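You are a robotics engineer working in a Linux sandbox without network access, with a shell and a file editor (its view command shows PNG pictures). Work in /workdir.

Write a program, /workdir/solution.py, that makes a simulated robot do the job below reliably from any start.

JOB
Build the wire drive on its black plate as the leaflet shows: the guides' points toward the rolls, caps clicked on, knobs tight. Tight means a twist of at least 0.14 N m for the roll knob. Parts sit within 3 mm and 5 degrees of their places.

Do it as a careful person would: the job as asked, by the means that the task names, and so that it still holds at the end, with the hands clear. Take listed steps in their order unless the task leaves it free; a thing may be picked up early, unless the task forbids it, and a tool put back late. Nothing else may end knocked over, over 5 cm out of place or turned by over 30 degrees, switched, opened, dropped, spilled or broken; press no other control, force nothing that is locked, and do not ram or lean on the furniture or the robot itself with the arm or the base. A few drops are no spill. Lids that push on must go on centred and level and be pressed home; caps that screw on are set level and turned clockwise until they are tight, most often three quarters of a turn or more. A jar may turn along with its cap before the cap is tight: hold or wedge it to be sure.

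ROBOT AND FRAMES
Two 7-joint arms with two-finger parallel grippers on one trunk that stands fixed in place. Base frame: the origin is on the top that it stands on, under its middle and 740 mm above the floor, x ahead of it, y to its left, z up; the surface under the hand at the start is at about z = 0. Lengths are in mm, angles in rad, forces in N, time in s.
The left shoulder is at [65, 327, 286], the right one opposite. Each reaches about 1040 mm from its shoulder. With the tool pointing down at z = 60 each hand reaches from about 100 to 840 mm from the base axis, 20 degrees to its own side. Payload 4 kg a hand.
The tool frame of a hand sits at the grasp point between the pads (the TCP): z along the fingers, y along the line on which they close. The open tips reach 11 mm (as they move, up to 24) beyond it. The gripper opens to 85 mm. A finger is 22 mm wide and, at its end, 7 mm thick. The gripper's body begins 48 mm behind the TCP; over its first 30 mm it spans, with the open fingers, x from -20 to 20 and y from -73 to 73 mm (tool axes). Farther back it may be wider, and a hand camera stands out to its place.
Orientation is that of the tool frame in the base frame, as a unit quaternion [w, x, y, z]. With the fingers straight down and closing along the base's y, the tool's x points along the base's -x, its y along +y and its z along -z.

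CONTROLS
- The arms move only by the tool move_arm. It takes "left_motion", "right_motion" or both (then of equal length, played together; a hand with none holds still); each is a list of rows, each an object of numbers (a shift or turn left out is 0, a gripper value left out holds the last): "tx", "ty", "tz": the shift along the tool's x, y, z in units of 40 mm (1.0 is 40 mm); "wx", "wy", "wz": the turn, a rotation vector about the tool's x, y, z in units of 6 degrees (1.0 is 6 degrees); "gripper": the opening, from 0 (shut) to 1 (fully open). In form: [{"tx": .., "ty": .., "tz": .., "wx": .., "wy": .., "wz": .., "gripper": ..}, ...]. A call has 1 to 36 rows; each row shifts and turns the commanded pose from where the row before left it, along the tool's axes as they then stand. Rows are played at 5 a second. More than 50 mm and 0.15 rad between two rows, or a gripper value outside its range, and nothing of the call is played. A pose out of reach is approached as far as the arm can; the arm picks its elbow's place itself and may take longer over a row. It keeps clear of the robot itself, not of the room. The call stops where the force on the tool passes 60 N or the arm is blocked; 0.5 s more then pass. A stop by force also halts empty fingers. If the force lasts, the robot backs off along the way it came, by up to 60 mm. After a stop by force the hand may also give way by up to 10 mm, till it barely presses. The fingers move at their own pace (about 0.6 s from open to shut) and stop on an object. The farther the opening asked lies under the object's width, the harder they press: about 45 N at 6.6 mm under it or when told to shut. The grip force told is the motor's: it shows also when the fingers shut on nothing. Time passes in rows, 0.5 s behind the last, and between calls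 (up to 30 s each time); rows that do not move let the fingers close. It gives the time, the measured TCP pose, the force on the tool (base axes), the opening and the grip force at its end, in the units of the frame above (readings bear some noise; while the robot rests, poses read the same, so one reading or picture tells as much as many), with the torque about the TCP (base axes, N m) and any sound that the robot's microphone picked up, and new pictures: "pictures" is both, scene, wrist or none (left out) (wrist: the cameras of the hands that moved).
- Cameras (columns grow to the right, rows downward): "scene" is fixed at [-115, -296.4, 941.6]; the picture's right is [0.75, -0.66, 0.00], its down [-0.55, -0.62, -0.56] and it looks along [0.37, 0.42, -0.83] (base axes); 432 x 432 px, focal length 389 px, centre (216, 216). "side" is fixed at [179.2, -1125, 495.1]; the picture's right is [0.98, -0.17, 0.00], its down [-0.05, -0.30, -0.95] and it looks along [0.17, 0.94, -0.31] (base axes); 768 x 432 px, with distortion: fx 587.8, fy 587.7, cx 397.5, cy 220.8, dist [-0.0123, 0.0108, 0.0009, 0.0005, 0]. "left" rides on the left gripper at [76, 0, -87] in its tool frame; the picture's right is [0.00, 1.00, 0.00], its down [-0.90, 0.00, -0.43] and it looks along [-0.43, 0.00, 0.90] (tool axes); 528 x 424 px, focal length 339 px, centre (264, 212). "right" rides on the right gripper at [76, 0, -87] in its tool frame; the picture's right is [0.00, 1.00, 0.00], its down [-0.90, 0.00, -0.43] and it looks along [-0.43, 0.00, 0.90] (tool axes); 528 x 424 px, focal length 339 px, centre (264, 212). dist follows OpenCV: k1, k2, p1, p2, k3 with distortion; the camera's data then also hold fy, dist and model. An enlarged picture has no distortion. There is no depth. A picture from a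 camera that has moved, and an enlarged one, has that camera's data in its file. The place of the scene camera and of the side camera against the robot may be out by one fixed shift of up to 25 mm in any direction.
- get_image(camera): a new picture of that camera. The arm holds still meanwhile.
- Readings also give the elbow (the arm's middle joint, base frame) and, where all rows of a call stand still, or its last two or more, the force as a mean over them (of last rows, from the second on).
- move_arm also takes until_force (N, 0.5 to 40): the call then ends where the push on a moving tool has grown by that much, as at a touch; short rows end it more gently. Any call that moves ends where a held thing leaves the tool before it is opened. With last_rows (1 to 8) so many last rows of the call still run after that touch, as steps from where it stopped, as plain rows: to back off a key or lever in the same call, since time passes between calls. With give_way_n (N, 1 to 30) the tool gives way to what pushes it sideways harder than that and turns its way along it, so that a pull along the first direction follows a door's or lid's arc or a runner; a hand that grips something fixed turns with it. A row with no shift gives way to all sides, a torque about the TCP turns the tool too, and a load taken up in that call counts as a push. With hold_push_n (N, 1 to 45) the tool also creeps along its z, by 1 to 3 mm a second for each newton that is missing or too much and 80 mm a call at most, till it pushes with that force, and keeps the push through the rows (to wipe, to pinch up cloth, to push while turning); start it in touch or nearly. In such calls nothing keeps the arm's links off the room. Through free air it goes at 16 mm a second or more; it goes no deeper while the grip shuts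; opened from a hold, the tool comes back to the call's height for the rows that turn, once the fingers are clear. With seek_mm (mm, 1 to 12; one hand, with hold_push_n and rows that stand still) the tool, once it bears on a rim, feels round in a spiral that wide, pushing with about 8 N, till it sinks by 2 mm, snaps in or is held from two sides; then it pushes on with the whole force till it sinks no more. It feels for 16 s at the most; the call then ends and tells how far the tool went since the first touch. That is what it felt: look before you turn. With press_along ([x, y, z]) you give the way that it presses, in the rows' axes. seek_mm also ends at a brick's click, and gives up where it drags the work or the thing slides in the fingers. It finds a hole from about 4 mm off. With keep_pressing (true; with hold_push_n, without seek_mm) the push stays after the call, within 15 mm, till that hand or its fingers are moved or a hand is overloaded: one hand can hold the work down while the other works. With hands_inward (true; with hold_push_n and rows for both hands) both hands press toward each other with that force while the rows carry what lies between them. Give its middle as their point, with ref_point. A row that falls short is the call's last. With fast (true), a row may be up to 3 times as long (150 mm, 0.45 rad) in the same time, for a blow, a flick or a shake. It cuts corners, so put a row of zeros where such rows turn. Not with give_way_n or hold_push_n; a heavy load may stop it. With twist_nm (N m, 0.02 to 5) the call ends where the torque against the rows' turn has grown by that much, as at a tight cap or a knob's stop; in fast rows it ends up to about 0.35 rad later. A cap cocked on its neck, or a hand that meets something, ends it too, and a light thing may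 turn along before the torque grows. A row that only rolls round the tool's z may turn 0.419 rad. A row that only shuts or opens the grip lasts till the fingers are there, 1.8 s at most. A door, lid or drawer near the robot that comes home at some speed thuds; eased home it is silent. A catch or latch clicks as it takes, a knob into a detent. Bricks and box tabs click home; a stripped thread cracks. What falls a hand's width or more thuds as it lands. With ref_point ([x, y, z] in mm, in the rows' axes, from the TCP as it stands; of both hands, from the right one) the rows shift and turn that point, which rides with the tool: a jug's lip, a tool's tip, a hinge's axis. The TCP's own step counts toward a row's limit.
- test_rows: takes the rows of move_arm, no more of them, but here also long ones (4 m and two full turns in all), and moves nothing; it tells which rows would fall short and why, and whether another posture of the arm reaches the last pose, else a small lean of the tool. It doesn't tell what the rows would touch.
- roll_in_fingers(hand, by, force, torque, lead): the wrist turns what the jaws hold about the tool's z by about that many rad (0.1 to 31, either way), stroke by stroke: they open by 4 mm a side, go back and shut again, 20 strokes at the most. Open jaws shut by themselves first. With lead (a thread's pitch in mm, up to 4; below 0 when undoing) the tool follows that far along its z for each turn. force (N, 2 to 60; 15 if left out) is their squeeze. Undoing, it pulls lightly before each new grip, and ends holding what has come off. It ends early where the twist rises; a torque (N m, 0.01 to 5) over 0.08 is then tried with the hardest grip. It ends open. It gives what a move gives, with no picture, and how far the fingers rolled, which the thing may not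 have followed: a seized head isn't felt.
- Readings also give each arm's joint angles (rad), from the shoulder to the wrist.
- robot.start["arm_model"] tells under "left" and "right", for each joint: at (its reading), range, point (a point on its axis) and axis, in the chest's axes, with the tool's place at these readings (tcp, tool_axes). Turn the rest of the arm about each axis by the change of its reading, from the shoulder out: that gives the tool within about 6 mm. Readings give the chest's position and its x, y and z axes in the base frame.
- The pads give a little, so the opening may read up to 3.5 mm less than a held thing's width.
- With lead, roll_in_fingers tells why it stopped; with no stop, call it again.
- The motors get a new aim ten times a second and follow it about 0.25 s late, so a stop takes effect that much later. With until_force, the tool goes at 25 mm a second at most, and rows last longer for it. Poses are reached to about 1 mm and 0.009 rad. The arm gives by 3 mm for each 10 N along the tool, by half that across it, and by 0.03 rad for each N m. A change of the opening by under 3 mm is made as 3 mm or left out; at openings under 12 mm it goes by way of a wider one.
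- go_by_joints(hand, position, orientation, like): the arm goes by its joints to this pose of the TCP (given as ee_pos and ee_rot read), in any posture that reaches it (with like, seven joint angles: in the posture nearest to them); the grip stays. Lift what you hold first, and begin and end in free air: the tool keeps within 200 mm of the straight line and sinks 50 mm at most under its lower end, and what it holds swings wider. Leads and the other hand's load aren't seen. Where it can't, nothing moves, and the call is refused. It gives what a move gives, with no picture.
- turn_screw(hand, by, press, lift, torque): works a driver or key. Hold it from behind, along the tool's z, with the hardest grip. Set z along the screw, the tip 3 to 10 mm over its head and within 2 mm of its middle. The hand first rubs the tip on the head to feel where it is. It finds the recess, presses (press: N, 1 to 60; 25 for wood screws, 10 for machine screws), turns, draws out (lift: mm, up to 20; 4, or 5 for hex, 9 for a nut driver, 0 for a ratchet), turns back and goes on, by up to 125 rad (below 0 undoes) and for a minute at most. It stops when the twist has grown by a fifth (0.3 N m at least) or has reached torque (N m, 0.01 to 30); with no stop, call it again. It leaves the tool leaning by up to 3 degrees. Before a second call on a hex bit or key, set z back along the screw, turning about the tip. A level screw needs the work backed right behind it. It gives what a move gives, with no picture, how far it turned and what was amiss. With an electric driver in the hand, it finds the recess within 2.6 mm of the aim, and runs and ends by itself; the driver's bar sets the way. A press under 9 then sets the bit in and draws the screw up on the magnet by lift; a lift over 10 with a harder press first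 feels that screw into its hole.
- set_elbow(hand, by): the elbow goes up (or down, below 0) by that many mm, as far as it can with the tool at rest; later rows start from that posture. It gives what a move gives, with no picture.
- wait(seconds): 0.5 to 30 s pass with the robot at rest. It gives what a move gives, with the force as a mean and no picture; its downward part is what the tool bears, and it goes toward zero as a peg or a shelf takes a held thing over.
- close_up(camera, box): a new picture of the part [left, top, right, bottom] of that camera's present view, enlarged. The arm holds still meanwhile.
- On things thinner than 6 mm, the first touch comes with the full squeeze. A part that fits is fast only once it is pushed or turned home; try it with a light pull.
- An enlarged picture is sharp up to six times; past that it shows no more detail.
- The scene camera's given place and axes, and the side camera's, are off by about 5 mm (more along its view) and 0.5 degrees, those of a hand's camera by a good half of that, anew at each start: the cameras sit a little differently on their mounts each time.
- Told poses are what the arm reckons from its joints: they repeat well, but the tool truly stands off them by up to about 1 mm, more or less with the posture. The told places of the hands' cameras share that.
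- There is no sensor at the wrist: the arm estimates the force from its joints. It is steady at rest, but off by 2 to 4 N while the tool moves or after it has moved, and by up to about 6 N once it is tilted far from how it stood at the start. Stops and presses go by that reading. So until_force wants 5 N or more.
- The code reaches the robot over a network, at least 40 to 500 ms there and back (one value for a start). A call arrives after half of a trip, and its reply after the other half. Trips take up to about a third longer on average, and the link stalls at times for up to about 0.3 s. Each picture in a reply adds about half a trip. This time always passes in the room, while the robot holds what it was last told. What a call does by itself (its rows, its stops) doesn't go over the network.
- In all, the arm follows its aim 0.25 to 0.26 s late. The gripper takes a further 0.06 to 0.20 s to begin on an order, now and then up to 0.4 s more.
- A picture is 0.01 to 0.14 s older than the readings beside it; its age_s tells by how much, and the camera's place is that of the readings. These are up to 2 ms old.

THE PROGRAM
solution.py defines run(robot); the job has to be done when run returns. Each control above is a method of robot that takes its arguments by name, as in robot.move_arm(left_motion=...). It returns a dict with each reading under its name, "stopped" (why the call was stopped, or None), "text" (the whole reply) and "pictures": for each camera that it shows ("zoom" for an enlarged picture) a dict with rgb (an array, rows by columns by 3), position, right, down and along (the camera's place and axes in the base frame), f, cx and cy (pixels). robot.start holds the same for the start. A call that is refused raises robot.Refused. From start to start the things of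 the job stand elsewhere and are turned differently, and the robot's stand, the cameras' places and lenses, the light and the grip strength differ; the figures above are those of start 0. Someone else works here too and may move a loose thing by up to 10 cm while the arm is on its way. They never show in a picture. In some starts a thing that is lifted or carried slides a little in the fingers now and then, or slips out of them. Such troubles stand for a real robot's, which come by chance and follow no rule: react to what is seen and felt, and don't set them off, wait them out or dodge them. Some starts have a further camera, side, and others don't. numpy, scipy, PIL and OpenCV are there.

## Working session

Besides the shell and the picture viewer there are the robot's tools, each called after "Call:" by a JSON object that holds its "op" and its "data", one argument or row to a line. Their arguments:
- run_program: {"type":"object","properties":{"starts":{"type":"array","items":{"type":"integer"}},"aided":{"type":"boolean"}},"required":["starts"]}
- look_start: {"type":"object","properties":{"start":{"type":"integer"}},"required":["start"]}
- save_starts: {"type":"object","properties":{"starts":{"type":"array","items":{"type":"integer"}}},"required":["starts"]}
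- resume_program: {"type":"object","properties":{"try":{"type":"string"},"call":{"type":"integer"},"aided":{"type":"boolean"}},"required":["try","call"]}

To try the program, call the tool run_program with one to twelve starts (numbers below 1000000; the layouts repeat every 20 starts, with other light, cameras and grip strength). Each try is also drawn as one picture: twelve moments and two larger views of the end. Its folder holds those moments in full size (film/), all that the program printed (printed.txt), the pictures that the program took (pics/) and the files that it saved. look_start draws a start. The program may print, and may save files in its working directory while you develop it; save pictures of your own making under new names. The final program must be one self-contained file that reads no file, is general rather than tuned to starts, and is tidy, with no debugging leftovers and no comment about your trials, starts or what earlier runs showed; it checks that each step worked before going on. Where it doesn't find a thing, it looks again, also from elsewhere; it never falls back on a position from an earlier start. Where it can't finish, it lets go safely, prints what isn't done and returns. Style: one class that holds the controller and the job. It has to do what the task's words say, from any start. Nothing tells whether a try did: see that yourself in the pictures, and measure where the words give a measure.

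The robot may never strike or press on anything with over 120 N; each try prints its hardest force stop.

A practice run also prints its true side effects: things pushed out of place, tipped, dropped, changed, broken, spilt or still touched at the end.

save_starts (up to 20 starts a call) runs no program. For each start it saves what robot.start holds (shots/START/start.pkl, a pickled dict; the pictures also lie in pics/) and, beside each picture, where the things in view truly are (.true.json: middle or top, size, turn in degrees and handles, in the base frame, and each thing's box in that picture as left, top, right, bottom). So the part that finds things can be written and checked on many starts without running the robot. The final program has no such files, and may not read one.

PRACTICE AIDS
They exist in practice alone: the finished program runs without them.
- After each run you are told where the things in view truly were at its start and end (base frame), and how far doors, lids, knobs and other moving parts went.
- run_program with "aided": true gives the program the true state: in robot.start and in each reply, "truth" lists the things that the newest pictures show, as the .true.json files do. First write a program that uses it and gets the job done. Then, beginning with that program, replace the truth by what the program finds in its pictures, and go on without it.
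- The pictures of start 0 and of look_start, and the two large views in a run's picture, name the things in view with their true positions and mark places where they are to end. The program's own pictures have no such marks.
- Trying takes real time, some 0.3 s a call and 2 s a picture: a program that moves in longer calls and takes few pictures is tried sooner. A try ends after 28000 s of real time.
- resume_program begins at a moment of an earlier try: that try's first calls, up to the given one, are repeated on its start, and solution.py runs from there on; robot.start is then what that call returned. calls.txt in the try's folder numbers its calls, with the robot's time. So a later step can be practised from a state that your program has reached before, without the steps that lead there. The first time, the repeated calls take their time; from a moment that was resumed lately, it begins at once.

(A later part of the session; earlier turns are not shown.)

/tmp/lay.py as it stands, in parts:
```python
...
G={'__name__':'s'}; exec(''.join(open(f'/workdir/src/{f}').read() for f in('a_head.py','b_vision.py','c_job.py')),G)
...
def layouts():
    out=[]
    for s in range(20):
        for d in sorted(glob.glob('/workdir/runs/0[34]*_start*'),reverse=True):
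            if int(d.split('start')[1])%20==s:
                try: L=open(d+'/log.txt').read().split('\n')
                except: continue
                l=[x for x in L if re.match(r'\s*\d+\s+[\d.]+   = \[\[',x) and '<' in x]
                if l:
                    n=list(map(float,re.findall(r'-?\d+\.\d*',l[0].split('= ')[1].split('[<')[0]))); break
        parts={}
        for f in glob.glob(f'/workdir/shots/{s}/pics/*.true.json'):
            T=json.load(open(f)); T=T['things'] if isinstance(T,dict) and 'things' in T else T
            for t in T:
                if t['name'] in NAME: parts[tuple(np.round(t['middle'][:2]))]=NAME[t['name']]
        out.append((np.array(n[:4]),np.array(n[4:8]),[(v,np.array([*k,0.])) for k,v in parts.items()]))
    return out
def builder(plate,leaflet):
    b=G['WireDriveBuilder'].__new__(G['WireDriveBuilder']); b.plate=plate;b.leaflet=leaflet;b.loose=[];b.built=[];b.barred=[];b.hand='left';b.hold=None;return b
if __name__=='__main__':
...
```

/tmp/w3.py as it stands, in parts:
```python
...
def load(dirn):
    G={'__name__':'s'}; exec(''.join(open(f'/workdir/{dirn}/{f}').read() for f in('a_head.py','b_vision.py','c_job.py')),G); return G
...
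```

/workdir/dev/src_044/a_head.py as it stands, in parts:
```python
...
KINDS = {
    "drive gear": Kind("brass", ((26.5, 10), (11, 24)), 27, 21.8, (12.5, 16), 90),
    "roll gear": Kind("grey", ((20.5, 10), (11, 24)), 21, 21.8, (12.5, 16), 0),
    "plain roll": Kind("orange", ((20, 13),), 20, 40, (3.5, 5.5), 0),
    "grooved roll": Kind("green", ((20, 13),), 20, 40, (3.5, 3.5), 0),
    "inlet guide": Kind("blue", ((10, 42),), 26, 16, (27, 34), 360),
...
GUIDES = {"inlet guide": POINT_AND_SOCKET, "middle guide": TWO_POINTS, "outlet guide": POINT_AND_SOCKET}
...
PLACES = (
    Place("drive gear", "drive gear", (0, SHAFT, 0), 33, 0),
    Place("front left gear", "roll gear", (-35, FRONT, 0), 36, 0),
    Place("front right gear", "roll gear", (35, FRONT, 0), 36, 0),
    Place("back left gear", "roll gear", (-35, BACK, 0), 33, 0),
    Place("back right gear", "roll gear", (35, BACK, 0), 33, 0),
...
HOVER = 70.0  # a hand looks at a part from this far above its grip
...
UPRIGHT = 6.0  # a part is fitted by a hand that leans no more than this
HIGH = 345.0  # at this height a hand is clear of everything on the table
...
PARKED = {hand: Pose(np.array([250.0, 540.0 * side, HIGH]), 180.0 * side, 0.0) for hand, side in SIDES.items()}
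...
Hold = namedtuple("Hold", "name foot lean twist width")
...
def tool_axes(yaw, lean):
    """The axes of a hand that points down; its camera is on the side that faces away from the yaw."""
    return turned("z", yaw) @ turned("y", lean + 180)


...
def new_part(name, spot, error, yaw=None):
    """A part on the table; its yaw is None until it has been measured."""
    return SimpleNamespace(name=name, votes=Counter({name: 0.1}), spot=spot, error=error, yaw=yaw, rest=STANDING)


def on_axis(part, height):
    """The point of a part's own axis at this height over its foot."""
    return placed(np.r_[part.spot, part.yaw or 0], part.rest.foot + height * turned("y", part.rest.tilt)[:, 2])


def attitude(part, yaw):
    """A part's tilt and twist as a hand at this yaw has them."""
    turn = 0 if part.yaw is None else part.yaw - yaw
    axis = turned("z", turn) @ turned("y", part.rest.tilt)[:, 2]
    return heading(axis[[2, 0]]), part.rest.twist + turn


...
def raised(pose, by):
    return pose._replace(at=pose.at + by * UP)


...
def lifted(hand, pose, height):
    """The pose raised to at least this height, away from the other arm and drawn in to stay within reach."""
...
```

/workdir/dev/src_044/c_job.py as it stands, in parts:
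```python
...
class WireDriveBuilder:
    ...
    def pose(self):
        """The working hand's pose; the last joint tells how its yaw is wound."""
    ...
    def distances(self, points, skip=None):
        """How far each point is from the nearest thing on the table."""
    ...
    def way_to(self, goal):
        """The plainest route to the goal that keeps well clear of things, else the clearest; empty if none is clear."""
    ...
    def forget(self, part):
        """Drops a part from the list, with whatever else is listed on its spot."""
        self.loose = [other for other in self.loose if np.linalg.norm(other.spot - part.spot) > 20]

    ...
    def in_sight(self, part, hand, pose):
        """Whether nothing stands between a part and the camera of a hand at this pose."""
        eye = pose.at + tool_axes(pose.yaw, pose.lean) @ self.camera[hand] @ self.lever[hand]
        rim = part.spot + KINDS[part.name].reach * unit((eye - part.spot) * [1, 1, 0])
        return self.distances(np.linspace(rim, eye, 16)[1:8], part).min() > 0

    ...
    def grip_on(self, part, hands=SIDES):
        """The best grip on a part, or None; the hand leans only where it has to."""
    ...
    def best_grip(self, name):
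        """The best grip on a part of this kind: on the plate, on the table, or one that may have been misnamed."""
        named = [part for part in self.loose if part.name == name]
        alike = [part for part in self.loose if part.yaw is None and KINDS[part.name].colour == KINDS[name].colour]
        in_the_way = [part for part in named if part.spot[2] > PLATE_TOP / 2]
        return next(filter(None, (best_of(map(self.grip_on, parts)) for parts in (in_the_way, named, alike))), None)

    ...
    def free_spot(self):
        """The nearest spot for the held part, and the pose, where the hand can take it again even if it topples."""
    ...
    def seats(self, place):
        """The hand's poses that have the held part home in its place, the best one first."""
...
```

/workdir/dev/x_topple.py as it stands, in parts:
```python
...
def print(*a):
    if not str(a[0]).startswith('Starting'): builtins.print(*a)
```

```bash
cd /workdir; sed -i "s/t\['middle'\]/t['centre']/" /tmp/lay.py; python3 /tmp/lay.py
```

```text
16 16 16 16 16 16 16 16 16 16 16 16 16 16 16 16 16 16 16 16 
(11, 52, 'middle guide', 'roll gear')
(16, 62, 'middle guide', 'inlet guide')
(20, 66, 'middle guide', 'inlet guide')
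(21, 67, 'inlet guide', 'plain roll')
(22, 56, 'knob', 'plain roll')
(22, 69, 'inlet guide', 'roll gear')
(23, 51, 'cap', 'knob')
(24, 70, 'outlet guide', 'grooved roll')
(24, 71, 'inlet guide', 'roll gear')
(25, 59, 'knob', 'grooved roll')
(25, 66, 'middle guide', 'roll gear')
(26, 54, 'cap', 'cap')
(26, 66, 'plain roll', 'grooved roll')
(26, 73, 'inlet guide', 'roll gear')
(26, 73, 'inlet guide', 'roll gear')
(27, 55, 'cap', 'cap')
(27, 69, 'roll gear', 'roll gear')
(27, 73, 'outlet guide', 'middle guide')
(28, 68, 'knob', 'outlet guide')
(28, 80, 'outlet guide', 'inlet guide')
(29, 75, 'middle guide', 'inlet guide')
(29, 76, 'outlet guide', 'roll gear')
(29, 77, 'roll gear', 'drive gear')
(30, 64, 'knob', 'grooved roll')
(30, 65, 'cap', 'roll gear')
(-12, 'outlet guide', [493.0, -80.0], [377.0, -110.0])
(-7, 'outlet guide', [466.0, 33.0], [376.0, -9.0])
(-4, 'outlet guide', [408.0, 72.0], [276.0, 40.0])
(-2, 'outlet guide', [282.0, -13.0], [377.0, -110.0])
(0, 'knob', [461.0, 71.0], [376.0, -10.0])
(1, 'middle guide', [184.0, 92.0], [276.0, -11.0])
(2, 'plain roll', [514.0, -134.0], [377.0, -110.0])
(2, 'roll gear', [107.0, 7.0], [276.0, -110.0])
(4, 'grooved roll', [516.0, -34.0], [376.0, -10.0])
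(4, 'roll gear', [422.0, 82.0], [326.0, -10.0])
(5, 'grooved roll', [487.0, -150.0], [377.0, -110.0])
(5, 'outlet guide', [148.0, 345.0], [376.0, -10.0])
(7, 'roll gear', [456.0, 219.0], [376.0, 90.0])
(8, 'roll gear', [490.0, 34.0], [376.0, -11.0])
(9, 'roll gear', [275.0, 75.0], [376.0, -10.0])
(11, 'knob', [183.0, -236.0], [276.0, -110.0])
(12, 'grooved roll', [283.0, -93.0], [276.0, 40.0])
(12, 'knob', [312.0, -137.0], [376.0, -10.0])
(12, 'plain roll', [223.0, 34.0], [326.0, 40.0])
(14, 'roll gear', [142.0, 373.0], [326.0, 40.0])
(15, 'outlet guide', [272.0, 232.0], [375.0, 90.0])
(16, 'roll gear', [409.0, 38.0], [276.0, -11.0])
(17, 'roll gear', [156.0, 326.0], [276.0, -11.0])
(17, 'roll gear', [485.0, 82.0], [376.0, -9.0])
(18, 'cap', [399.0, -43.0], [326.0, 90.0])
(18, 'middle guide', [392.0, 130.0], [376.0, -9.0])
(19, 'roll gear', [154.0, 302.0], [376.0, -9.0])
(19, 'roll gear', [266.0, 109.0], [376.0, -9.0])
(19, 'roll gear', [450.0, 232.0], [376.0, 91.0])
(20, 'knob', [485.0, 140.0], [376.0, 91.0])
(21, 'grooved roll', [284.0, -251.0], [377.0, -110.0])
(21, 'knob', [88.0, -56.0], [276.0, 40.0])
(21, 'plain roll', [114.0, 38.0], [276.0, 40.0])
(22, 'knob', [432.0, 95.0], [325.0, -10.0])
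(23, 'knob', [487.0, -206.0], [375.0, 90.0])
(24, 'cap', [513.0, 41.0], [376.0, 91.0])
(24, 'grooved roll', [261.0, -144.0], [376.0, -9.0])
(24, 'grooved roll', [261.0, -25.0], [376.0, 91.0])
(24, 'inlet guide', [133.0, 11.0], [276.0, -110.0])
(24, 'inlet guide', [327.0, 142.0], [376.0, -9.0])
```

```bash
cd /workdir; cat > /tmp/mc.py <<'E'
import sys; sys.path.insert(0,'/tmp')
from lay import *
from collections import Counter
globals().update({k:v for k,v in G.items() if not k.startswith('__')})
LAY=layouts(); POOL={}
for plate,leaf,parts in LAY:
    for n,p in parts: POOL.setdefault('L' if n in GUIDES or n.endswith('gear') else 'R',[]).append(p-[*plate[:2],0])
def sample(seed):
    r=np.random.default_rng(seed); plate=np.array([r.choice([276,326,376,376]),r.choice([-110,-60,-10,-10,40,90]),50,-90.])
    p0,l0,_=LAY[r.integers(20)]; leaf=np.array([*(l0[:2]-p0[:2]+plate[:2]),0,l0[3]]); b=builder(plate,leaf); parts=[]
    for pl in PLACES:
        n=pl.kind; pool=POOL['L' if n in GUIDES or n.endswith('gear') else 'R']
        while True:
            p=pool[r.integers(len(pool))]+[*plate[:2],0]+np.r_[r.normal(0,30,2),0]
            if not(50<p[0]<615 and abs(p[1])<560): continue
            if b.distances(p[None]+[0,0,5])[0]-KINDS[n].reach<(-4 if n in GUIDES else 1): continue
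            if all(np.linalg.norm(p-q)-KINDS[n].reach-KINDS[m].reach>r.uniform(12,28) for m,q,_ in parts): break
        parts.append((n,p,r.uniform(0,360)))
    return b,parts
def sim(seed,verbose=True):
    b,parts=sample(seed); now=dict(PARKED); op=[85]
    b.pose=lambda: now[b.hand]; b.opening=lambda: op[0]
    true={}
    for n,p,y in parts:
        q=new_part(n,p,4.0); true[id(q)]=y; b.loose.append(q)
    notes=[]
    def go(goal,what):
        if now[b.hand].at[2]>HIGH-20: now[b.hand]=lifted(b.hand,goal,HIGH)
        if not b.way_to(goal): notes.append(f'noway {what}'); 
        now[b.hand]=goal
    def use(h):
        if h!=b.hand: now[b.hand]=PARKED[b.hand]
        b.hand=h
    for place in PLACES:
        b.hold=None
        for attempt in range(8):
            g=b.best_grip(place.kind)
            if g is None: return notes+[f'FAIL nogrip {place.name} '+str([p.spot[:2].round().tolist() for p in b.loose if p.name==place.kind])],b
            use(g.hand); op[0]=g.opening; go(raised(g.pose,HOVER),'look '+place.name); part=g.part
            if not b.in_sight(part,g.hand,raised(g.pose,HOVER)): notes.append(f'hidden {place.name} {part.spot[:2].round()}')
            if part.name!=place.kind: return notes+[f'FAIL only alike {place.name} '+str([p.spot[:2].round().tolist() for p in b.loose if p.name==place.kind])],b
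            part.yaw=true[id(part)]; part.error=0.5
            g2=b.grip_on(part,[b.hand]) or b.grip_on(part)
            if g2 is None:
                notes.append(f'noroom {place.name} {part.spot[:2].round()}'); b.barred.append((g.hand,g.pose)); part.yaw=None; part.error=6; continue
            use(g2.hand); op[0]=g2.opening; go(raised(g2.pose,HOVER),'grip '+place.name)
            room=b.room([raised(g2.pose,z) for z in (0,15,35,HOVER)],g2.opening,part)
            if room<1: notes.append(f'tight {room:.1f} {place.name} {part.spot[:2].round()} l{g2.pose.lean}')
            b.forget(part); tilt,twist=attitude(part,g2.pose.yaw); axes=tool_axes(g2.pose.yaw,g2.pose.lean)
            b.hold=Hold(part.name,(on_axis(part,0)-g2.pose.at)@axes*[1,0,1],g2.pose.lean,twist,g2.width); op[0]=g2.width
            if abs(b.hold.lean)>UPRIGHT:
                try: spot,pose=b.free_spot()
                except RuntimeError as e: return notes+[f'FAIL {e}'],b
                go(raised(pose,HOVER),'put'); q=new_part(part.name,spot,3.0); true[id(q)]=pose.yaw+twist; b.loose.append(q); b.hold=None; keep.append(q); continue
            s=b.seats(place)
            if not s:
                notes.append(f'noseat {place.name} {b.hand} plate {b.plate[:2]}')
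                try: spot,pose=b.free_spot()
                except RuntimeError as e: return notes+[f'FAIL {e}'],b
                go(raised(pose,HOVER),'put'); b.barred.append((b.hand,pose)); q=new_part(part.name,spot,3.0); true[id(q)]=pose.yaw+twist; b.loose.append(q); b.hold=None; keep.append(q); continue
            go(raised(s[0],58-place.foot[2]),'seat '+place.name); b.built.append(place); break
        else: return notes+[f'FAIL attempts {place.name}'],b
    return notes,b
keep=[]
if __name__=='__main__':
    c=Counter()
    for seed in range(int(sys.argv[1]),int(sys.argv[2])):
        notes,b=sim(seed); c['fail' if any('FAIL' in n for n in notes) else 'note' if notes else 'ok']+=1
        if notes: print(seed,b.plate[:2],b.leaflet.round(),notes,flush=True)
    print(c)
E
export OMP_NUM_THREADS=1; (timeout 560 python3 /tmp/mc.py 0 40 > /tmp/mc0.txt 2>&1 & timeout 560 python3 /tmp/mc.py 40 80 > /tmp/mc1.txt 2>&1; wait); cut -c1-330 /tmp/mc0.txt /tmp/mc1.txt
```

```text
Traceback (most recent call last):
  File "/tmp/mc.py", line 68, in <module>
    notes,b=sim(seed); c['fail' if any('FAIL' in n for n in notes) else 'note' if notes else 'ok']+=1
            ~~~^^^^^^
  File "/tmp/mc.py", line 37, in sim
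    g=b.best_grip(place.kind)
  File "<string>", line 1305, in best_grip
  File "<string>", line 1305, in <genexpr>
  File "<string>", line 334, in best_of
  File "<string>", line 1278, in grip_on
  File "<string>", line 1263, in grip_at
  File "<string>", line 1242, in in_sight
AttributeError: 'WireDriveBuilder' object has no attribute 'camera'
Traceback (most recent call last):
  File "/tmp/mc.py", line 68, in <module>
    notes,b=sim(seed); c['fail' if any('FAIL' in n for n in notes) else 'note' if notes else 'ok']+=1
            ~~~^^^^^^
  File "/tmp/mc.py", line 37, in sim
    g=b.best_grip(place.kind)
  File "<string>", line 1305, in best_grip
  File "<string>", line 1305, in <genexpr>
  File "<string>", line 334, in best_of
  File "<string>", line 1278, in grip_on
  File "<string>", line 1263, in grip_at
  File "<string>", line 1242, in in_sight
AttributeError: 'WireDriveBuilder' object has no attribute 'camera'
```

```bash
cd /workdir; python3 - <<'E'
s=open('/tmp/lay.py').read()
s=s.replace("""    b=G['WireDriveBuilder'].__new__(G['WireDriveBuilder']); b.plate""","""    b=G['WireDriveBuilder'](NS(start=START)); b.plate""").replace("def builder(","START=pickle.load(open('/workdir/shots/0/start.pkl','rb'))\ndef builder(")
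open('/tmp/lay.py','w').write(s)
E
export OMP_NUM_THREADS=1; (timeout 560 python3 /tmp/mc.py 0 40 > /tmp/mc0.txt 2>&1 & timeout 560 python3 /tmp/mc.py 40 80 > /tmp/mc1.txt 2>&1; wait); cut -c1-330 /tmp/mc0.txt /tmp/mc1.txt
```

```text
39 [376. -10.] [538.   8.   0. -89.] ["hidden drive gear's cap [511.  -8.]"]
Counter({'ok': 39, 'note': 1})
Counter({'ok': 40})
```

```bash
cd /workdir; export OMP_NUM_THREADS=1; sed -i 's/(-4 if n in GUIDES else 1)/(-14 if n in GUIDES else -1)/; s/r.uniform(12,28)/r.uniform(8,24)/' /tmp/mc.py; time (timeout 570 python3 /tmp/mc.py 100 250 > /tmp/mc0.txt 2>&1 & timeout 570 python3 /tmp/mc.py 300 450 > /tmp/mc1.txt 2>&1; wait); cut -c1-300 /tmp/mc0.txt /tmp/mc1.txt
```

```text
112 [ 276. -110.] [ 460. -121.    0.  -89.] ['tight -0.3 middle guide [188. -85.] l0']
124 [376.  40.] [569. -36.   0. -89.] ['noroom middle guide [124. 347.]', 'FAIL nogrip middle guide [[124.0, 347.0]]']
137 [326.  90.] [488. 108.   0. -89.] ['hidden inlet guide [460.  75.]']
138 [376. -10.] [538.   9.   0. -97.] ["tight -1.0 drive gear's cap [468. -53.] l22"]
161 [376. -10.] [555. -16.   0. -95.] ["tight -0.3 drive gear's cap [466.  32.] l38"]
163 [326.  40.] [460.  37.   0. -88.] ['hidden back right gear [417.  86.]']
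182 [ 376. -110.] [ 510. -113.    0.  -88.] ['noseat outlet guide right plate [ 376. -110.]']
216 [376.  90.] [538. 108.   0. -89.] ['tight -0.1 middle guide [134. 314.] l46']
305 [326.  40.] [488.  59.   0. -97.] ['tight -0.5 right knob [421.   2.] l0']
306 [ 376. -110.] [ 536. -101.    0.  -95.] ['noseat outlet guide right plate [ 376. -110.]']
345 [326. -10.] [486.  -1.   0. -95.] ['tight -0.9 middle guide [388.  98.] l46']
347 [376. -60.] [562. -35.   0. -91.] ['tight 0.8 right grooved roll [ 477. -104.] l38']
352 [326. -60.] [460. -63.   0. -88.] ['noroom middle guide [243.  33.]', 'noroom middle guide [243.  33.]', 'hidden middle guide [243.  33.]', 'noroom middle guide [243.  33.]', 'hidden middle guide [243.  33.]', 'noroom middle guide [243.  33.]', 'noroom middle guide [243.  33.]', 'noroom middle g
353 [276.  40.] [455.  62.   0. -89.] ['tight -1.5 middle guide [64. 47.] l-30']
354 [376. -10.] [536.  -1.   0. -95.] ['tight -0.6 outlet guide [405. 107.] l0', "FAIL nogrip drive gear's cap [[476.0, -48.0]]"]
355 [326. -60.] [522. -42.   0. -91.] ['FAIL nogrip right plain roll [[424.0, -99.0]]']
360 [376.  90.] [569.  14.   0. -89.] ['tight -0.6 right plain roll [480.  50.] l38']
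369 [376.  40.] [562.  29.   0. -88.] ['tight 0.5 inlet guide [286. -38.] l46']
378 [376. -10.] [560. -21.   0. -89.] ['noroom middle guide [ 70. 265.]', 'noroom middle guide [ 70. 265.]', 'noroom middle guide [ 70. 265.]', 'FAIL nogrip middle guide [[70.0, 265.0]]']
393 [376. -10.] [555.  -8.   0. -86.] ['tight -0.8 middle guide [293.  -0.] l0']
425 [ 276. -110.] [ 410. -113.    0.  -88.] ['noway grip inlet guide']
432 [376. -10.] [510. -13.   0. -88.] ['tight 0.4 outlet guide [468.  28.] l0']
433 [326. -10.] [488.   8.   0. -89.] ['tight 0.4 inlet guide [309. 105.] l0']
434 [376. -60.] [539. -27.   0. -90.] ['FAIL nogrip right plain roll [[469.0, -105.0]]']
real	9m30.035s
user	16m54.175s
sys	0m27.353s
```

Call:
{"op": "run_program", "data": {
  "starts": [123,124,125,126,127,128,129,130,131,132,133,134]
}}

```text
start 123: the program ran to its end; ended at 1215 s after 427 calls; force stops 0; side effects: none; picture: runs/045_start123/film.png
truly, at the start (base frame, mm): drive gear middle [282.0, 386.0, 12.0], turned -28.0 degrees; roll gear middle [127.0, 84.0, 12.0], turned -65.0 degrees; grooved feed roll middle [187.0, -85.0, 7.0], turned 138.0 degrees; roll gear middle [282.0, 293.0, 12.0], turned 175.0 degrees; grooved feed roll middle [305.0, -238.0, 7.0], turned -121.0 degrees; roll gear middle [400.0, 399.0, 12.0], turned 40.0 degrees; plain feed roll middle [396.0, -207.0, 7.0], turned 164.0 degrees; roll gear middle [289.0, 528.0, 12.0], turned 120.0 degrees; plain feed roll middle [292.0, -72.0, 7.0], turned -167.0 degrees; inlet wire guide middle [168.0, 235.0, 21.0], turned -52.0 degrees; middle wire guide middle [471.0, 511.0, 21.0], turned 92.0 degrees; outlet wire guide middle [571.0, 435.0, 21.0], turned -35.0 degrees; roll knob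 middle [546.0, -245.0, 14.0], turned -124.0 degrees; roll knob middle [141.0, -160.0, 14.0], turned 86.0 degrees; axle cap middle [399.0, -43.0, 8.0], turned 24.0 degrees; axle cap middle [302.0, -172.0, 8.0], turned 129.0 degrees
truly, at the end (base frame, mm): drive gear middle [292.0, 90.0, 62.0], turned 0.0 degrees; roll gear middle [365.0, 125.0, 62.0], turned -65.0 degrees; grooved feed roll middle [323.0, 125.0, 67.0], turned -28.0 degrees; roll gear middle [364.0, 55.0, 62.0], turned 175.0 degrees; grooved feed roll middle [323.0, 56.0, 67.0], turned -121.0 degrees; roll gear middle [323.0, 125.0, 62.0], turned 25.0 degrees; plain feed roll middle [365.0, 126.0, 67.0], turned -166.0 degrees; roll gear middle [323.0, 55.0, 62.0], turned 119.0 degrees; plain feed roll middle [364.0, 55.0, 67.0], turned -123.0 degrees; inlet wire guide middle [344.0, 163.0, 71.0], turned -90.0 degrees; middle wire guide middle [344.0, 90.0, 71.0], turned 90.0 degrees; outlet wire guide middle [344.0, 17.0, 71.0], turned 90.0 degrees; roll knob middle [323.0, 125.0, 88.0], turned -122.0 degrees; roll knob middle [323.0, 55.0, 88.0], turned 136.0 degrees; axle cap middle [292.0, 90.0, 82.0], turned 38.0 degrees; axle cap middle [364.0, 125.0, 82.0], turned 129.0 degrees
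Starting over with the inlet guide: the inlet guide slipped out of the fingers.
calls 427 t 1215.3 cpu 48 troubles []

start 124: the program ran to its end; ended at 1368 s after 464 calls; force stops 0; side effects: none; picture: runs/045_start124/film.png
truly, at the start (base frame, mm): drive gear middle [310.0, 277.0, 12.0], turned -169.0 degrees; roll gear middle [257.0, -164.0, 12.0], turned 165.0 degrees; grooved feed roll middle [207.0, -246.0, 7.0], turned -31.0 degrees; roll gear middle [266.0, 109.0, 12.0], turned -73.0 degrees; grooved feed roll middle [409.0, -163.0, 7.0], turned -16.0 degrees; roll gear middle [249.0, 42.0, 12.0], turned 160.0 degrees; plain feed roll middle [514.0, -339.0, 7.0], turned -150.0 degrees; roll gear middle [154.0, 302.0, 12.0], turned 78.0 degrees; plain feed roll middle [392.0, -308.0, 7.0], turned -176.0 degrees; inlet wire guide middle [327.0, 142.0, 21.0], turned 60.0 degrees; middle wire guide middle [392.0, 130.0, 21.0], turned 32.0 degrees; outlet wire guide middle [466.0, 33.0, 21.0], turned 96.0 degrees; roll knob middle [276.0, -241.0, 14.0], turned -45.0 degrees; roll knob middle [494.0, -66.0, 14.0], turned -138.0 degrees; axle cap middle [258.0, -344.0, 8.0], turned -97.0 degrees; axle cap middle [449.0, -249.0, 8.0], turned -158.0 degrees
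truly, at the end (base frame, mm): drive gear middle [342.0, -9.0, 62.0], turned 180.0 degrees; roll gear middle [415.0, 25.0, 62.0], turned -164.0 degrees; grooved feed roll middle [374.0, -44.0, 67.0], turned 2.0 degrees; roll gear middle [374.0, -44.0, 62.0], turned -102.0 degrees; grooved feed roll middle [373.0, 25.0, 67.0], turned 43.0 degrees; roll gear middle [373.0, 25.0, 62.0], turned -120.0 degrees; plain feed roll middle [414.0, -46.0, 67.0], turned 180.0 degrees; roll gear middle [414.0, -45.0, 62.0], turned 5.0 degrees; plain feed roll middle [415.0, 25.0, 67.0], turned 178.0 degrees; inlet wire guide middle [394.0, 63.0, 71.0], turned -90.0 degrees; middle wire guide middle [394.0, -10.0, 71.0], turned -90.0 degrees; outlet wire guide middle [394.0, -83.0, 71.0], turned 90.0 degrees; roll knob middle [374.0, -45.0, 88.0], turned -43.0 degrees; roll knob middle [373.0, 25.0, 88.0], turned -123.0 degrees; axle cap middle [342.0, -10.0, 82.0], turned -37.0 degrees; axle cap middle [414.0, 25.0, 82.0], turned -109.0 degrees
Starting over with the right cap: the cap slipped out of the fingers.
calls 464 t 1367.9 cpu 56 troubles []

start 125: the program ran to its end; ended at 1111 s after 423 calls; force stops 0; side effects: none; picture: runs/045_start125/film.png
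truly, at the start (base frame, mm): drive gear middle [110.0, 174.0, 12.0], turned -155.0 degrees; roll gear middle [357.0, 377.0, 12.0], turned 36.0 degrees; grooved feed roll middle [192.0, -128.0, 7.0], turned 19.0 degrees; roll gear middle [360.0, 294.0, 12.0], turned 94.0 degrees; grooved feed roll middle [455.0, -99.0, 7.0], turned -49.0 degrees; roll gear middle [123.0, -38.0, 12.0], turned -91.0 degrees; plain feed roll middle [186.0, 85.0, 7.0], turned -43.0 degrees; roll gear middle [227.0, 401.0, 12.0], turned -161.0 degrees; plain feed roll middle [460.0, -311.0, 7.0], turned 34.0 degrees; inlet wire guide middle [187.0, 18.0, 21.0], turned 167.0 degrees; middle wire guide middle [572.0, 351.0, 21.0], turned 132.0 degrees; outlet wire guide middle [428.0, 251.0, 21.0], turned 82.0 degrees; roll knob middle [254.0, -272.0, 14.0], turned 94.0 degrees; roll knob middle [432.0, 95.0, 14.0], turned -106.0 degrees; axle cap middle [290.0, -175.0, 8.0], turned -57.0 degrees; axle cap middle [435.0, -192.0, 8.0], turned 18.0 degrees
truly, at the end (base frame, mm): drive gear middle [292.0, -10.0, 62.0], turned -89.0 degrees; roll gear middle [364.0, 25.0, 62.0], turned 36.0 degrees; grooved feed roll middle [323.0, -46.0, 67.0], turned 34.0 degrees; roll gear middle [323.0, -45.0, 62.0], turned 63.0 degrees; grooved feed roll middle [323.0, 25.0, 67.0], turned -5.0 degrees; roll gear middle [323.0, 25.0, 62.0], turned -31.0 degrees; plain feed roll middle [364.0, 25.0, 67.0], turned -58.0 degrees; roll gear middle [364.0, -45.0, 62.0], turned 153.0 degrees; plain feed roll middle [364.0, -44.0, 67.0], turned -42.0 degrees; inlet wire guide middle [344.0, 63.0, 71.0], turned -90.0 degrees; middle wire guide middle [344.0, -10.0, 71.0], turned 90.0 degrees; outlet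 wire guide middle [344.0, -82.0, 71.0], turned 90.0 degrees; roll knob middle [324.0, -45.0, 88.0], turned 98.0 degrees; roll knob middle [323.0, 25.0, 88.0], turned -102.0 degrees; axle cap middle [364.0, 25.0, 82.0], turned -57.0 degrees; axle cap middle [365.0, -45.0, 82.0], turned 17.0 degrees
Starting over with the inlet guide: the inlet guide isn't where it was seen.
calls 423 t 1111.2 cpu 36 troubles []

start 126: the program ran to its end; ended at 1096 s after 423 calls; force stops 0; side effects: none; picture: runs/045_start126/film.png
truly, at the start (base frame, mm): drive gear middle [287.0, 296.0, 12.0], turned 134.0 degrees; roll gear middle [142.0, 373.0, 12.0], turned 104.0 degrees; grooved feed roll middle [294.0, -361.0, 7.0], turned -108.0 degrees; roll gear middle [110.0, 58.0, 12.0], turned 19.0 degrees; grooved feed roll middle [182.0, -135.0, 7.0], turned -106.0 degrees; roll gear middle [259.0, 402.0, 12.0], turned 52.0 degrees; plain feed roll middle [136.0, -39.0, 7.0], turned 94.0 degrees; roll gear middle [410.0, 197.0, 12.0], turned -98.0 degrees; plain feed roll middle [223.0, 34.0, 7.0], turned 82.0 degrees; inlet wire guide middle [487.0, 337.0, 21.0], turned 79.0 degrees; middle wire guide middle [319.0, 187.0, 21.0], turned -52.0 degrees; outlet wire guide middle [516.0, 425.0, 21.0], turned -48.0 degrees; roll knob middle [436.0, 137.0, 14.0], turned 50.0 degrees; roll knob middle [363.0, -160.0, 14.0], turned 110.0 degrees; axle cap middle [224.0, -254.0, 8.0], turned -100.0 degrees; axle cap middle [374.0, -239.0, 8.0], turned -97.0 degrees
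truly, at the end (base frame, mm): drive gear middle [292.0, 40.0, 62.0], turned 180.0 degrees; roll gear middle [364.0, 5.0, 62.0], turned 105.0 degrees; grooved feed roll middle [323.0, 5.0, 67.0], turned -80.0 degrees; roll gear middle [323.0, 5.0, 62.0], turned 63.0 degrees; grooved feed roll middle [324.0, 75.0, 67.0], turned 89.0 degrees; roll gear middle [365.0, 75.0, 62.0], turned 112.0 degrees; plain feed roll middle [364.0, 5.0, 67.0], turned 94.0 degrees; roll gear middle [324.0, 75.0, 62.0], turned -84.0 degrees; plain feed roll middle [365.0, 75.0, 67.0], turned -98.0 degrees; inlet wire guide middle [344.0, 113.0, 71.0], turned -90.0 degrees; middle wire guide middle [344.0, 40.0, 71.0], turned -90.0 degrees; outlet wire guide middle [344.0, -33.0, 71.0], turned 89.0 degrees; roll knob middle [323.0, 5.0, 88.0], turned 55.0 degrees; roll knob middle [323.0, 75.0, 88.0], turned 113.0 degrees; axle cap middle [364.0, 75.0, 82.0], turned -55.0 degrees; axle cap middle [292.0, 40.0, 82.0], turned -96.0 degrees
Starting over with the right grooved roll: the fingers missed the grooved roll.
calls 423 t 1096.1 cpu 26 troubles []

start 127: the program ran to its end; ended at 1321 s after 469 calls; force stops 0; side effects: none; picture: runs/045_start127/film.png
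truly, at the start (base frame, mm): drive gear middle [303.0, 230.0, 12.0], turned -67.0 degrees; roll gear middle [218.0, 206.0, 12.0], turned -78.0 degrees; grooved feed roll middle [373.0, -114.0, 7.0], turned 24.0 degrees; roll gear middle [424.0, 345.0, 12.0], turned 19.0 degrees; grooved feed roll middle [283.0, -93.0, 7.0], turned 156.0 degrees; roll gear middle [190.0, 422.0, 12.0], turned 141.0 degrees; plain feed roll middle [114.0, 38.0, 7.0], turned 1.0 degrees; roll gear middle [248.0, 333.0, 12.0], turned 133.0 degrees; plain feed roll middle [385.0, -283.0, 7.0], turned 98.0 degrees; inlet wire guide middle [141.0, 155.0, 21.0], turned -71.0 degrees; middle wire guide middle [183.0, 348.0, 21.0], turned -90.0 degrees; outlet wire guide middle [408.0, 72.0, 21.0], turned 74.0 degrees; roll knob middle [169.0, -135.0, 14.0], turned 49.0 degrees; roll knob middle [88.0, -57.0, 14.0], turned -128.0 degrees; axle cap middle [284.0, -158.0, 8.0], turned -168.0 degrees; axle cap middle [346.0, -402.0, 8.0], turned 55.0 degrees
truly, at the end (base frame, mm): drive gear middle [242.0, 40.0, 62.0], turned 1.0 degrees; roll gear middle [273.0, 75.0, 62.0], turned -77.0 degrees; grooved feed roll middle [273.0, 75.0, 67.0], turned 55.0 degrees; roll gear middle [273.0, 5.0, 62.0], turned 59.0 degrees; grooved feed roll middle [273.0, 5.0, 67.0], turned -116.0 degrees; roll gear middle [314.0, 5.0, 62.0], turned 76.0 degrees; plain feed roll middle [315.0, 74.0, 67.0], turned -27.0 degrees; roll gear middle [315.0, 75.0, 62.0], turned 163.0 degrees; plain feed roll middle [314.0, 6.0, 67.0], turned 73.0 degrees; inlet wire guide middle [294.0, 113.0, 71.0], turned -90.0 degrees; middle wire guide middle [294.0, 40.0, 71.0], turned -90.0 degrees; outlet wire guide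 middle [294.0, -33.0, 71.0], turned 90.0 degrees; roll knob middle [273.0, 75.0, 88.0], turned 82.0 degrees; roll knob middle [273.0, 5.0, 88.0], turned -105.0 degrees; axle cap middle [314.0, 75.0, 82.0], turned -108.0 degrees; axle cap middle [242.0, 40.0, 82.0], turned 54.0 degrees
Starting over with the left plain roll: the plain roll doesn't go in.
Starting over with the right grooved roll: the grooved roll slipped out of the fingers.
calls 469 t 1321.0 cpu 35 troubles []

start 128: the program ran to its end; ended at 1132 s after 407 calls; force stops 0; side effects: none; picture: runs/045_start128/film.png
truly, at the start (base frame, mm): drive gear middle [552.0, 404.0, 12.0], turned 139.0 degrees; roll gear middle [450.0, 232.0, 12.0], turned -105.0 degrees; grooved feed roll middle [261.0, -25.0, 7.0], turned 98.0 degrees; roll gear middle [224.0, 128.0, 12.0], turned -45.0 degrees; grooved feed roll middle [473.0, -294.0, 7.0], turned -89.0 degrees; roll gear middle [322.0, 483.0, 12.0], turned 19.0 degrees; plain feed roll middle [481.0, -182.0, 7.0], turned 75.0 degrees; roll gear middle [623.0, 519.0, 12.0], turned 58.0 degrees; plain feed roll middle [185.0, -87.0, 7.0], turned 81.0 degrees; inlet wire guide middle [325.0, 312.0, 21.0], turned -22.0 degrees; middle wire guide middle [306.0, 253.0, 21.0], turned -100.0 degrees; outlet wire guide middle [160.0, 391.0, 21.0], turned -48.0 degrees; roll knob middle [485.0, 140.0, 14.0], turned -131.0 degrees; roll knob middle [426.0, -357.0, 14.0], turned 151.0 degrees; axle cap middle [346.0, -348.0, 8.0], turned -8.0 degrees; axle cap middle [513.0, 41.0, 8.0], turned 34.0 degrees
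truly, at the end (base frame, mm): drive gear middle [342.0, 90.0, 62.0], turned -176.0 degrees; roll gear middle [373.0, 125.0, 62.0], turned -149.0 degrees; grooved feed roll middle [373.0, 125.0, 67.0], turned 113.0 degrees; roll gear middle [414.0, 125.0, 62.0], turned -29.0 degrees; grooved feed roll middle [373.0, 54.0, 67.0], turned -89.0 degrees; roll gear middle [373.0, 55.0, 62.0], turned 34.0 degrees; plain feed roll middle [414.0, 56.0, 67.0], turned 150.0 degrees; roll gear middle [414.0, 55.0, 62.0], turned 13.0 degrees; plain feed roll middle [414.0, 126.0, 67.0], turned -128.0 degrees; inlet wire guide middle [394.0, 163.0, 71.0], turned -90.0 degrees; middle wire guide middle [394.0, 90.0, 71.0], turned -89.0 degrees; outlet wire guide middle [394.0, 17.0, 71.0], turned 91.0 degrees; roll knob middle [373.0, 55.0, 88.0], turned -127.0 degrees; roll knob middle [373.0, 125.0, 88.0], turned 155.0 degrees; axle cap middle [342.0, 90.0, 82.0], turned -8.0 degrees; axle cap middle [414.0, 55.0, 82.0], turned 34.0 degrees
calls 407 t 1132.0 cpu 29 troubles []

start 129: the program ran to its end; ended at 1197 s after 436 calls; force stops 0; side effects: none; picture: runs/045_start129/film.png
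truly, at the start (base frame, mm): drive gear middle [298.0, 284.0, 12.0], turned 66.0 degrees; roll gear middle [266.0, -218.0, 12.0], turned 151.0 degrees; grooved feed roll middle [292.0, -300.0, 7.0], turned -98.0 degrees; roll gear middle [227.0, 255.0, 12.0], turned 4.0 degrees; grooved feed roll middle [516.0, -34.0, 7.0], turned 113.0 degrees; roll gear middle [622.0, 301.0, 12.0], turned -140.0 degrees; plain feed roll middle [232.0, -47.0, 7.0], turned -147.0 degrees; roll gear middle [275.0, 75.0, 12.0], turned 38.0 degrees; plain feed roll middle [513.0, -384.0, 7.0], turned -77.0 degrees; inlet wire guide middle [211.0, 110.0, 21.0], turned 122.0 degrees; middle wire guide middle [466.0, 342.0, 21.0], turned -174.0 degrees; outlet wire guide middle [148.0, 345.0, 21.0], turned -90.0 degrees; roll knob middle [379.0, -223.0, 14.0], turned -165.0 degrees; roll knob middle [312.0, -137.0, 14.0], turned 55.0 degrees; axle cap middle [205.0, -386.0, 8.0], turned 129.0 degrees; axle cap middle [455.0, -245.0, 8.0], turned -106.0 degrees
truly, at the end (base frame, mm): drive gear middle [342.0, -10.0, 62.0], turned 90.0 degrees; roll gear middle [414.0, -45.0, 62.0], turned 151.0 degrees; grooved feed roll middle [374.0, -45.0, 67.0], turned -66.0 degrees; roll gear middle [373.0, 25.0, 62.0], turned 33.0 degrees; grooved feed roll middle [373.0, 25.0, 67.0], turned 124.0 degrees; roll gear middle [415.0, 25.0, 62.0], turned -168.0 degrees; plain feed roll middle [415.0, 25.0, 67.0], turned -145.0 degrees; roll gear middle [374.0, -45.0, 62.0], turned 8.0 degrees; plain feed roll middle [415.0, -46.0, 67.0], turned 41.0 degrees; inlet wire guide middle [394.0, 63.0, 71.0], turned -90.0 degrees; middle wire guide middle [394.0, -10.0, 71.0], turned -90.0 degrees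; outlet wire guide middle [394.0, -83.0, 71.0], turned 90.0 degrees; roll knob middle [373.0, -45.0, 88.0], turned -131.0 degrees; roll knob middle [373.0, 25.0, 88.0], turned 54.0 degrees; axle cap middle [342.0, -10.0, 82.0], turned 114.0 degrees; axle cap middle [414.0, 25.0, 82.0], turned -121.0 degrees
Starting over with the right knob: the fingers missed the knob.
calls 436 t 1197.0 cpu 28 troubles []

start 130: the program ran to its end; ended at 1044 s after 407 calls; force stops 0; side effects: none; picture: runs/045_start130/film.png
truly, at the start (base frame, mm): drive gear middle [343.0, 213.0, 12.0], turned -113.0 degrees; roll gear middle [171.0, 84.0, 12.0], turned -29.0 degrees; grooved feed roll middle [145.0, 7.0, 7.0], turned -77.0 degrees; roll gear middle [421.0, 283.0, 12.0], turned 176.0 degrees; grooved feed roll middle [233.0, -432.0, 7.0], turned 98.0 degrees; roll gear middle [422.0, 82.0, 12.0], turned -84.0 degrees; plain feed roll middle [153.0, -117.0, 7.0], turned -102.0 degrees; roll gear middle [265.0, 149.0, 12.0], turned -48.0 degrees; plain feed roll middle [52.0, -110.0, 7.0], turned -159.0 degrees; inlet wire guide middle [288.0, 285.0, 21.0], turned 141.0 degrees; middle wire guide middle [233.0, 367.0, 21.0], turned -31.0 degrees; outlet wire guide middle [161.0, 170.0, 21.0], turned -172.0 degrees; roll knob middle [408.0, -459.0, 14.0], turned 65.0 degrees; roll knob middle [204.0, 8.0, 14.0], turned 87.0 degrees; axle cap middle [251.0, -178.0, 8.0], turned 68.0 degrees; axle cap middle [164.0, -189.0, 8.0], turned -5.0 degrees
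truly, at the end (base frame, mm): drive gear middle [292.0, -10.0, 62.0], turned -91.0 degrees; roll gear middle [323.0, -45.0, 62.0], turned -59.0 degrees; grooved feed roll middle [323.0, 25.0, 67.0], turned -48.0 degrees; roll gear middle [364.0, 25.0, 62.0], turned 146.0 degrees; grooved feed roll middle [323.0, -45.0, 67.0], turned 171.0 degrees; roll gear middle [364.0, -45.0, 62.0], turned -84.0 degrees; plain feed roll middle [364.0, 26.0, 67.0], turned -102.0 degrees; roll gear middle [323.0, 25.0, 62.0], turned -19.0 degrees; plain feed roll middle [364.0, -45.0, 67.0], turned -157.0 degrees; inlet wire guide middle [344.0, 64.0, 71.0], turned -90.0 degrees; middle wire guide middle [344.0, -10.0, 71.0], turned -90.0 degrees; outlet wire guide middle [344.0, -83.0, 71.0], turned 90.0 degrees; roll knob middle [324.0, -45.0, 88.0], turned 141.0 degrees; roll knob middle [323.0, 25.0, 88.0], turned 87.0 degrees; axle cap middle [292.0, -10.0, 82.0], turned 69.0 degrees; axle cap middle [365.0, -45.0, 82.0], turned 70.0 degrees
calls 407 t 1044.4 cpu 27 troubles []

start 131: the program ran to its end; ended at 1155 s after 397 calls; force stops 0; side effects: none; picture: runs/045_start131/film.png
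truly, at the start (base frame, mm): drive gear middle [459.0, 327.0, 12.0], turned -76.0 degrees; roll gear middle [490.0, 34.0, 12.0], turned 16.0 degrees; grooved feed roll middle [306.0, -175.0, 7.0], turned 8.0 degrees; roll gear middle [475.0, 436.0, 12.0], turned -79.0 degrees; grooved feed roll middle [514.0, -242.0, 7.0], turned 21.0 degrees; roll gear middle [361.0, 377.0, 12.0], turned 72.0 degrees; plain feed roll middle [386.0, -219.0, 7.0], turned 81.0 degrees; roll gear middle [362.0, 158.0, 12.0], turned 43.0 degrees; plain feed roll middle [283.0, -368.0, 7.0], turned 134.0 degrees; inlet wire guide middle [207.0, 241.0, 21.0], turned 136.0 degrees; middle wire guide middle [223.0, 83.0, 21.0], turned -139.0 degrees; outlet wire guide middle [91.0, 198.0, 21.0], turned -28.0 degrees; roll knob middle [506.0, -331.0, 14.0], turned -46.0 degrees; roll knob middle [442.0, -223.0, 14.0], turned 3.0 degrees; axle cap middle [382.0, -420.0, 8.0], turned 170.0 degrees; axle cap middle [451.0, -381.0, 8.0], turned -36.0 degrees
truly, at the end (base frame, mm): drive gear middle [342.0, -10.0, 62.0], turned -90.0 degrees; roll gear middle [415.0, -45.0, 62.0], turned 3.0 degrees; grooved feed roll middle [374.0, 24.0, 67.0], turned 34.0 degrees; roll gear middle [415.0, 25.0, 62.0], turned -34.0 degrees; grooved feed roll middle [374.0, -45.0, 67.0], turned 126.0 degrees; roll gear middle [374.0, -45.0, 62.0], turned 120.0 degrees; plain feed roll middle [415.0, 25.0, 67.0], turned 85.0 degrees; roll gear middle [374.0, 25.0, 62.0], turned 44.0 degrees; plain feed roll middle [415.0, -46.0, 67.0], turned -147.0 degrees; inlet wire guide middle [394.0, 63.0, 71.0], turned -90.0 degrees; middle wire guide middle [394.0, -10.0, 71.0], turned 90.0 degrees; outlet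 wire guide middle [394.0, -83.0, 71.0], turned 90.0 degrees; roll knob middle [373.0, -45.0, 88.0], turned -44.0 degrees; roll knob middle [373.0, 25.0, 88.0], turned 3.0 degrees; axle cap middle [414.0, 25.0, 82.0], turned 167.0 degrees; axle cap middle [414.0, -45.0, 82.0], turned -41.0 degrees
Starting over with the drive gear: the fingers missed the drive gear.
calls 397 t 1154.4 cpu 25 troubles []

start 132: the program ran to its end; ended at 1289 s after 483 calls; force stops 0; side effects: none; picture: runs/045_start132/film.png
truly, at the start (base frame, mm): drive gear middle [243.0, 56.0, 12.0], turned -127.0 degrees; roll gear middle [500.0, 318.0, 12.0], turned -88.0 degrees; grooved feed roll middle [261.0, -144.0, 7.0], turned -135.0 degrees; roll gear middle [274.0, 171.0, 12.0], turned -15.0 degrees; grooved feed roll middle [437.0, -289.0, 7.0], turned 114.0 degrees; roll gear middle [485.0, 82.0, 12.0], turned 65.0 degrees; plain feed roll middle [132.0, -237.0, 7.0], turned 87.0 degrees; roll gear middle [417.0, 174.0, 12.0], turned -123.0 degrees; plain feed roll middle [186.0, -392.0, 7.0], turned -126.0 degrees; inlet wire guide middle [533.0, 381.0, 21.0], turned -127.0 degrees; middle wire guide middle [433.0, 255.0, 21.0], turned 93.0 degrees; outlet wire guide middle [409.0, 324.0, 21.0], turned 136.0 degrees; roll knob middle [308.0, -295.0, 14.0], turned -62.0 degrees; roll knob middle [342.0, -469.0, 14.0], turned -139.0 degrees; axle cap middle [587.0, -356.0, 8.0], turned 79.0 degrees; axle cap middle [374.0, -168.0, 8.0], turned 180.0 degrees
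truly, at the end (base frame, mm): drive gear middle [342.0, -10.0, 62.0], turned -91.0 degrees; roll gear middle [415.0, -45.0, 62.0], turned 109.0 degrees; grooved feed roll middle [374.0, 25.0, 67.0], turned -135.0 degrees; roll gear middle [374.0, 25.0, 62.0], turned 15.0 degrees; grooved feed roll middle [374.0, -46.0, 67.0], turned -143.0 degrees; roll gear middle [414.0, 25.0, 62.0], turned 64.0 degrees; plain feed roll middle [414.0, 25.0, 67.0], turned 86.0 degrees; roll gear middle [374.0, -45.0, 62.0], turned -153.0 degrees; plain feed roll middle [415.0, -45.0, 67.0], turned -34.0 degrees; inlet wire guide middle [394.0, 63.0, 71.0], turned -90.0 degrees; middle wire guide middle [394.0, -10.0, 71.0], turned 91.0 degrees; outlet wire guide middle [394.0, -83.0, 71.0], turned 90.0 degrees; roll knob middle [374.0, -45.0, 88.0], turned -57.0 degrees; roll knob middle [373.0, 25.0, 88.0], turned -133.0 degrees; axle cap middle [342.0, -10.0, 82.0], turned 138.0 degrees; axle cap middle [415.0, -45.0, 82.0], turned -180.0 degrees
Starting over with the drive gear: the fingers missed the drive gear.
Starting over with the back right gear: the roll gear slipped out of the fingers.
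Starting over with the back right gear: the roll gear isn't where it was seen.
Starting over with the outlet guide: the outlet guide slipped out of the fingers.
calls 483 t 1289.4 cpu 82 troubles []

start 133: the program ran to its end; ended at 1245 s after 473 calls; force stops 0; side effects: none; picture: runs/045_start133/film.png
truly, at the start (base frame, mm): drive gear middle [330.0, 349.0, 12.0], turned 87.0 degrees; roll gear middle [313.0, 501.0, 12.0], turned -98.0 degrees; grooved feed roll middle [280.0, -139.0, 7.0], turned -130.0 degrees; roll gear middle [547.0, 271.0, 12.0], turned 147.0 degrees; grooved feed roll middle [349.0, -143.0, 7.0], turned -87.0 degrees; roll gear middle [251.0, 26.0, 12.0], turned -62.0 degrees; plain feed roll middle [166.0, -252.0, 7.0], turned -149.0 degrees; roll gear middle [156.0, 92.0, 12.0], turned 146.0 degrees; plain feed roll middle [389.0, -245.0, 7.0], turned -119.0 degrees; inlet wire guide middle [458.0, 242.0, 21.0], turned -5.0 degrees; middle wire guide middle [401.0, 482.0, 21.0], turned -69.0 degrees; outlet wire guide middle [272.0, 232.0, 21.0], turned 123.0 degrees; roll knob middle [450.0, -57.0, 14.0], turned 92.0 degrees; roll knob middle [487.0, -206.0, 14.0], turned -71.0 degrees; axle cap middle [127.0, -74.0, 8.0], turned -70.0 degrees; axle cap middle [254.0, -39.0, 8.0], turned 78.0 degrees
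truly, at the end (base frame, mm): drive gear middle [342.0, 90.0, 62.0], turned 90.0 degrees; roll gear middle [374.0, 55.0, 62.0], turned -127.0 degrees; grooved feed roll middle [373.0, 125.0, 67.0], turned -125.0 degrees; roll gear middle [414.0, 126.0, 62.0], turned 148.0 degrees; grooved feed roll middle [374.0, 55.0, 67.0], turned -87.0 degrees; roll gear middle [373.0, 125.0, 62.0], turned -16.0 degrees; plain feed roll middle [415.0, 55.0, 67.0], turned -135.0 degrees; roll gear middle [415.0, 55.0, 62.0], turned 146.0 degrees; plain feed roll middle [414.0, 126.0, 67.0], turned -88.0 degrees; inlet wire guide middle [394.0, 163.0, 71.0], turned -90.0 degrees; middle wire guide middle [394.0, 90.0, 71.0], turned -90.0 degrees; outlet wire guide middle [394.0, 17.0, 71.0], turned 90.0 degrees; roll knob middle [373.0, 125.0, 88.0], turned 93.0 degrees; roll knob middle [373.0, 55.0, 88.0], turned -18.0 degrees; axle cap middle [414.0, 55.0, 82.0], turned -21.0 degrees; axle cap middle [414.0, 125.0, 82.0], turned 63.0 degrees
Starting over with the back right gear: the fingers missed the roll gear.
Starting over with the drive gear's cap: the cap slipped out of the fingers.
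calls 473 t 1244.9 cpu 46 troubles []

start 134: the program ran to its end; ended at 1115 s after 440 calls; force stops 0; side effects: none; picture: runs/045_start134/film.png
truly, at the start (base frame, mm): drive gear middle [342.0, 186.0, 12.0], turned 32.0 degrees; roll gear middle [242.0, 59.0, 12.0], turned -133.0 degrees; grooved feed roll middle [116.0, -230.0, 7.0], turned 51.0 degrees; roll gear middle [107.0, 7.0, 12.0], turned 72.0 degrees; grooved feed roll middle [147.0, -146.0, 7.0], turned 112.0 degrees; roll gear middle [206.0, 245.0, 12.0], turned 98.0 degrees; plain feed roll middle [355.0, -401.0, 7.0], turned 62.0 degrees; roll gear middle [338.0, 94.0, 12.0], turned 164.0 degrees; plain feed roll middle [283.0, -370.0, 7.0], turned 151.0 degrees; inlet wire guide middle [374.0, 324.0, 21.0], turned 131.0 degrees; middle wire guide middle [27.0, 106.0, 21.0], turned -33.0 degrees; outlet wire guide middle [255.0, 160.0, 21.0], turned 84.0 degrees; roll knob middle [251.0, -254.0, 14.0], turned -129.0 degrees; roll knob middle [183.0, -236.0, 14.0], turned 28.0 degrees; axle cap middle [469.0, -401.0, 8.0], turned 134.0 degrees; axle cap middle [302.0, -254.0, 8.0], turned -179.0 degrees
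truly, at the end (base frame, mm): drive gear middle [242.0, -110.0, 62.0], turned 0.0 degrees; roll gear middle [274.0, -145.0, 62.0], turned -179.0 degrees; grooved feed roll middle [273.0, -146.0, 67.0], turned 52.0 degrees; roll gear middle [315.0, -145.0, 62.0], turned 73.0 degrees; grooved feed roll middle [274.0, -75.0, 67.0], turned 144.0 degrees; roll gear middle [314.0, -75.0, 62.0], turned 100.0 degrees; plain feed roll middle [314.0, -76.0, 67.0], turned 62.0 degrees; roll gear middle [274.0, -75.0, 62.0], turned -121.0 degrees; plain feed roll middle [315.0, -145.0, 67.0], turned -164.0 degrees; inlet wire guide middle [294.0, -37.0, 71.0], turned -90.0 degrees; middle wire guide middle [294.0, -110.0, 71.0], turned -90.0 degrees; outlet wire guide middle [294.0, -183.0, 71.0], turned 90.0 degrees; roll knob middle [273.0, -75.0, 88.0], turned -128.0 degrees; roll knob middle [273.0, -145.0, 88.0], turned 33.0 degrees; axle cap middle [314.0, -75.0, 82.0], turned 134.0 degrees; axle cap middle [242.0, -110.0, 82.0], turned -179.0 degrees
calls 440 t 1115.1 cpu 30 troubles []
```

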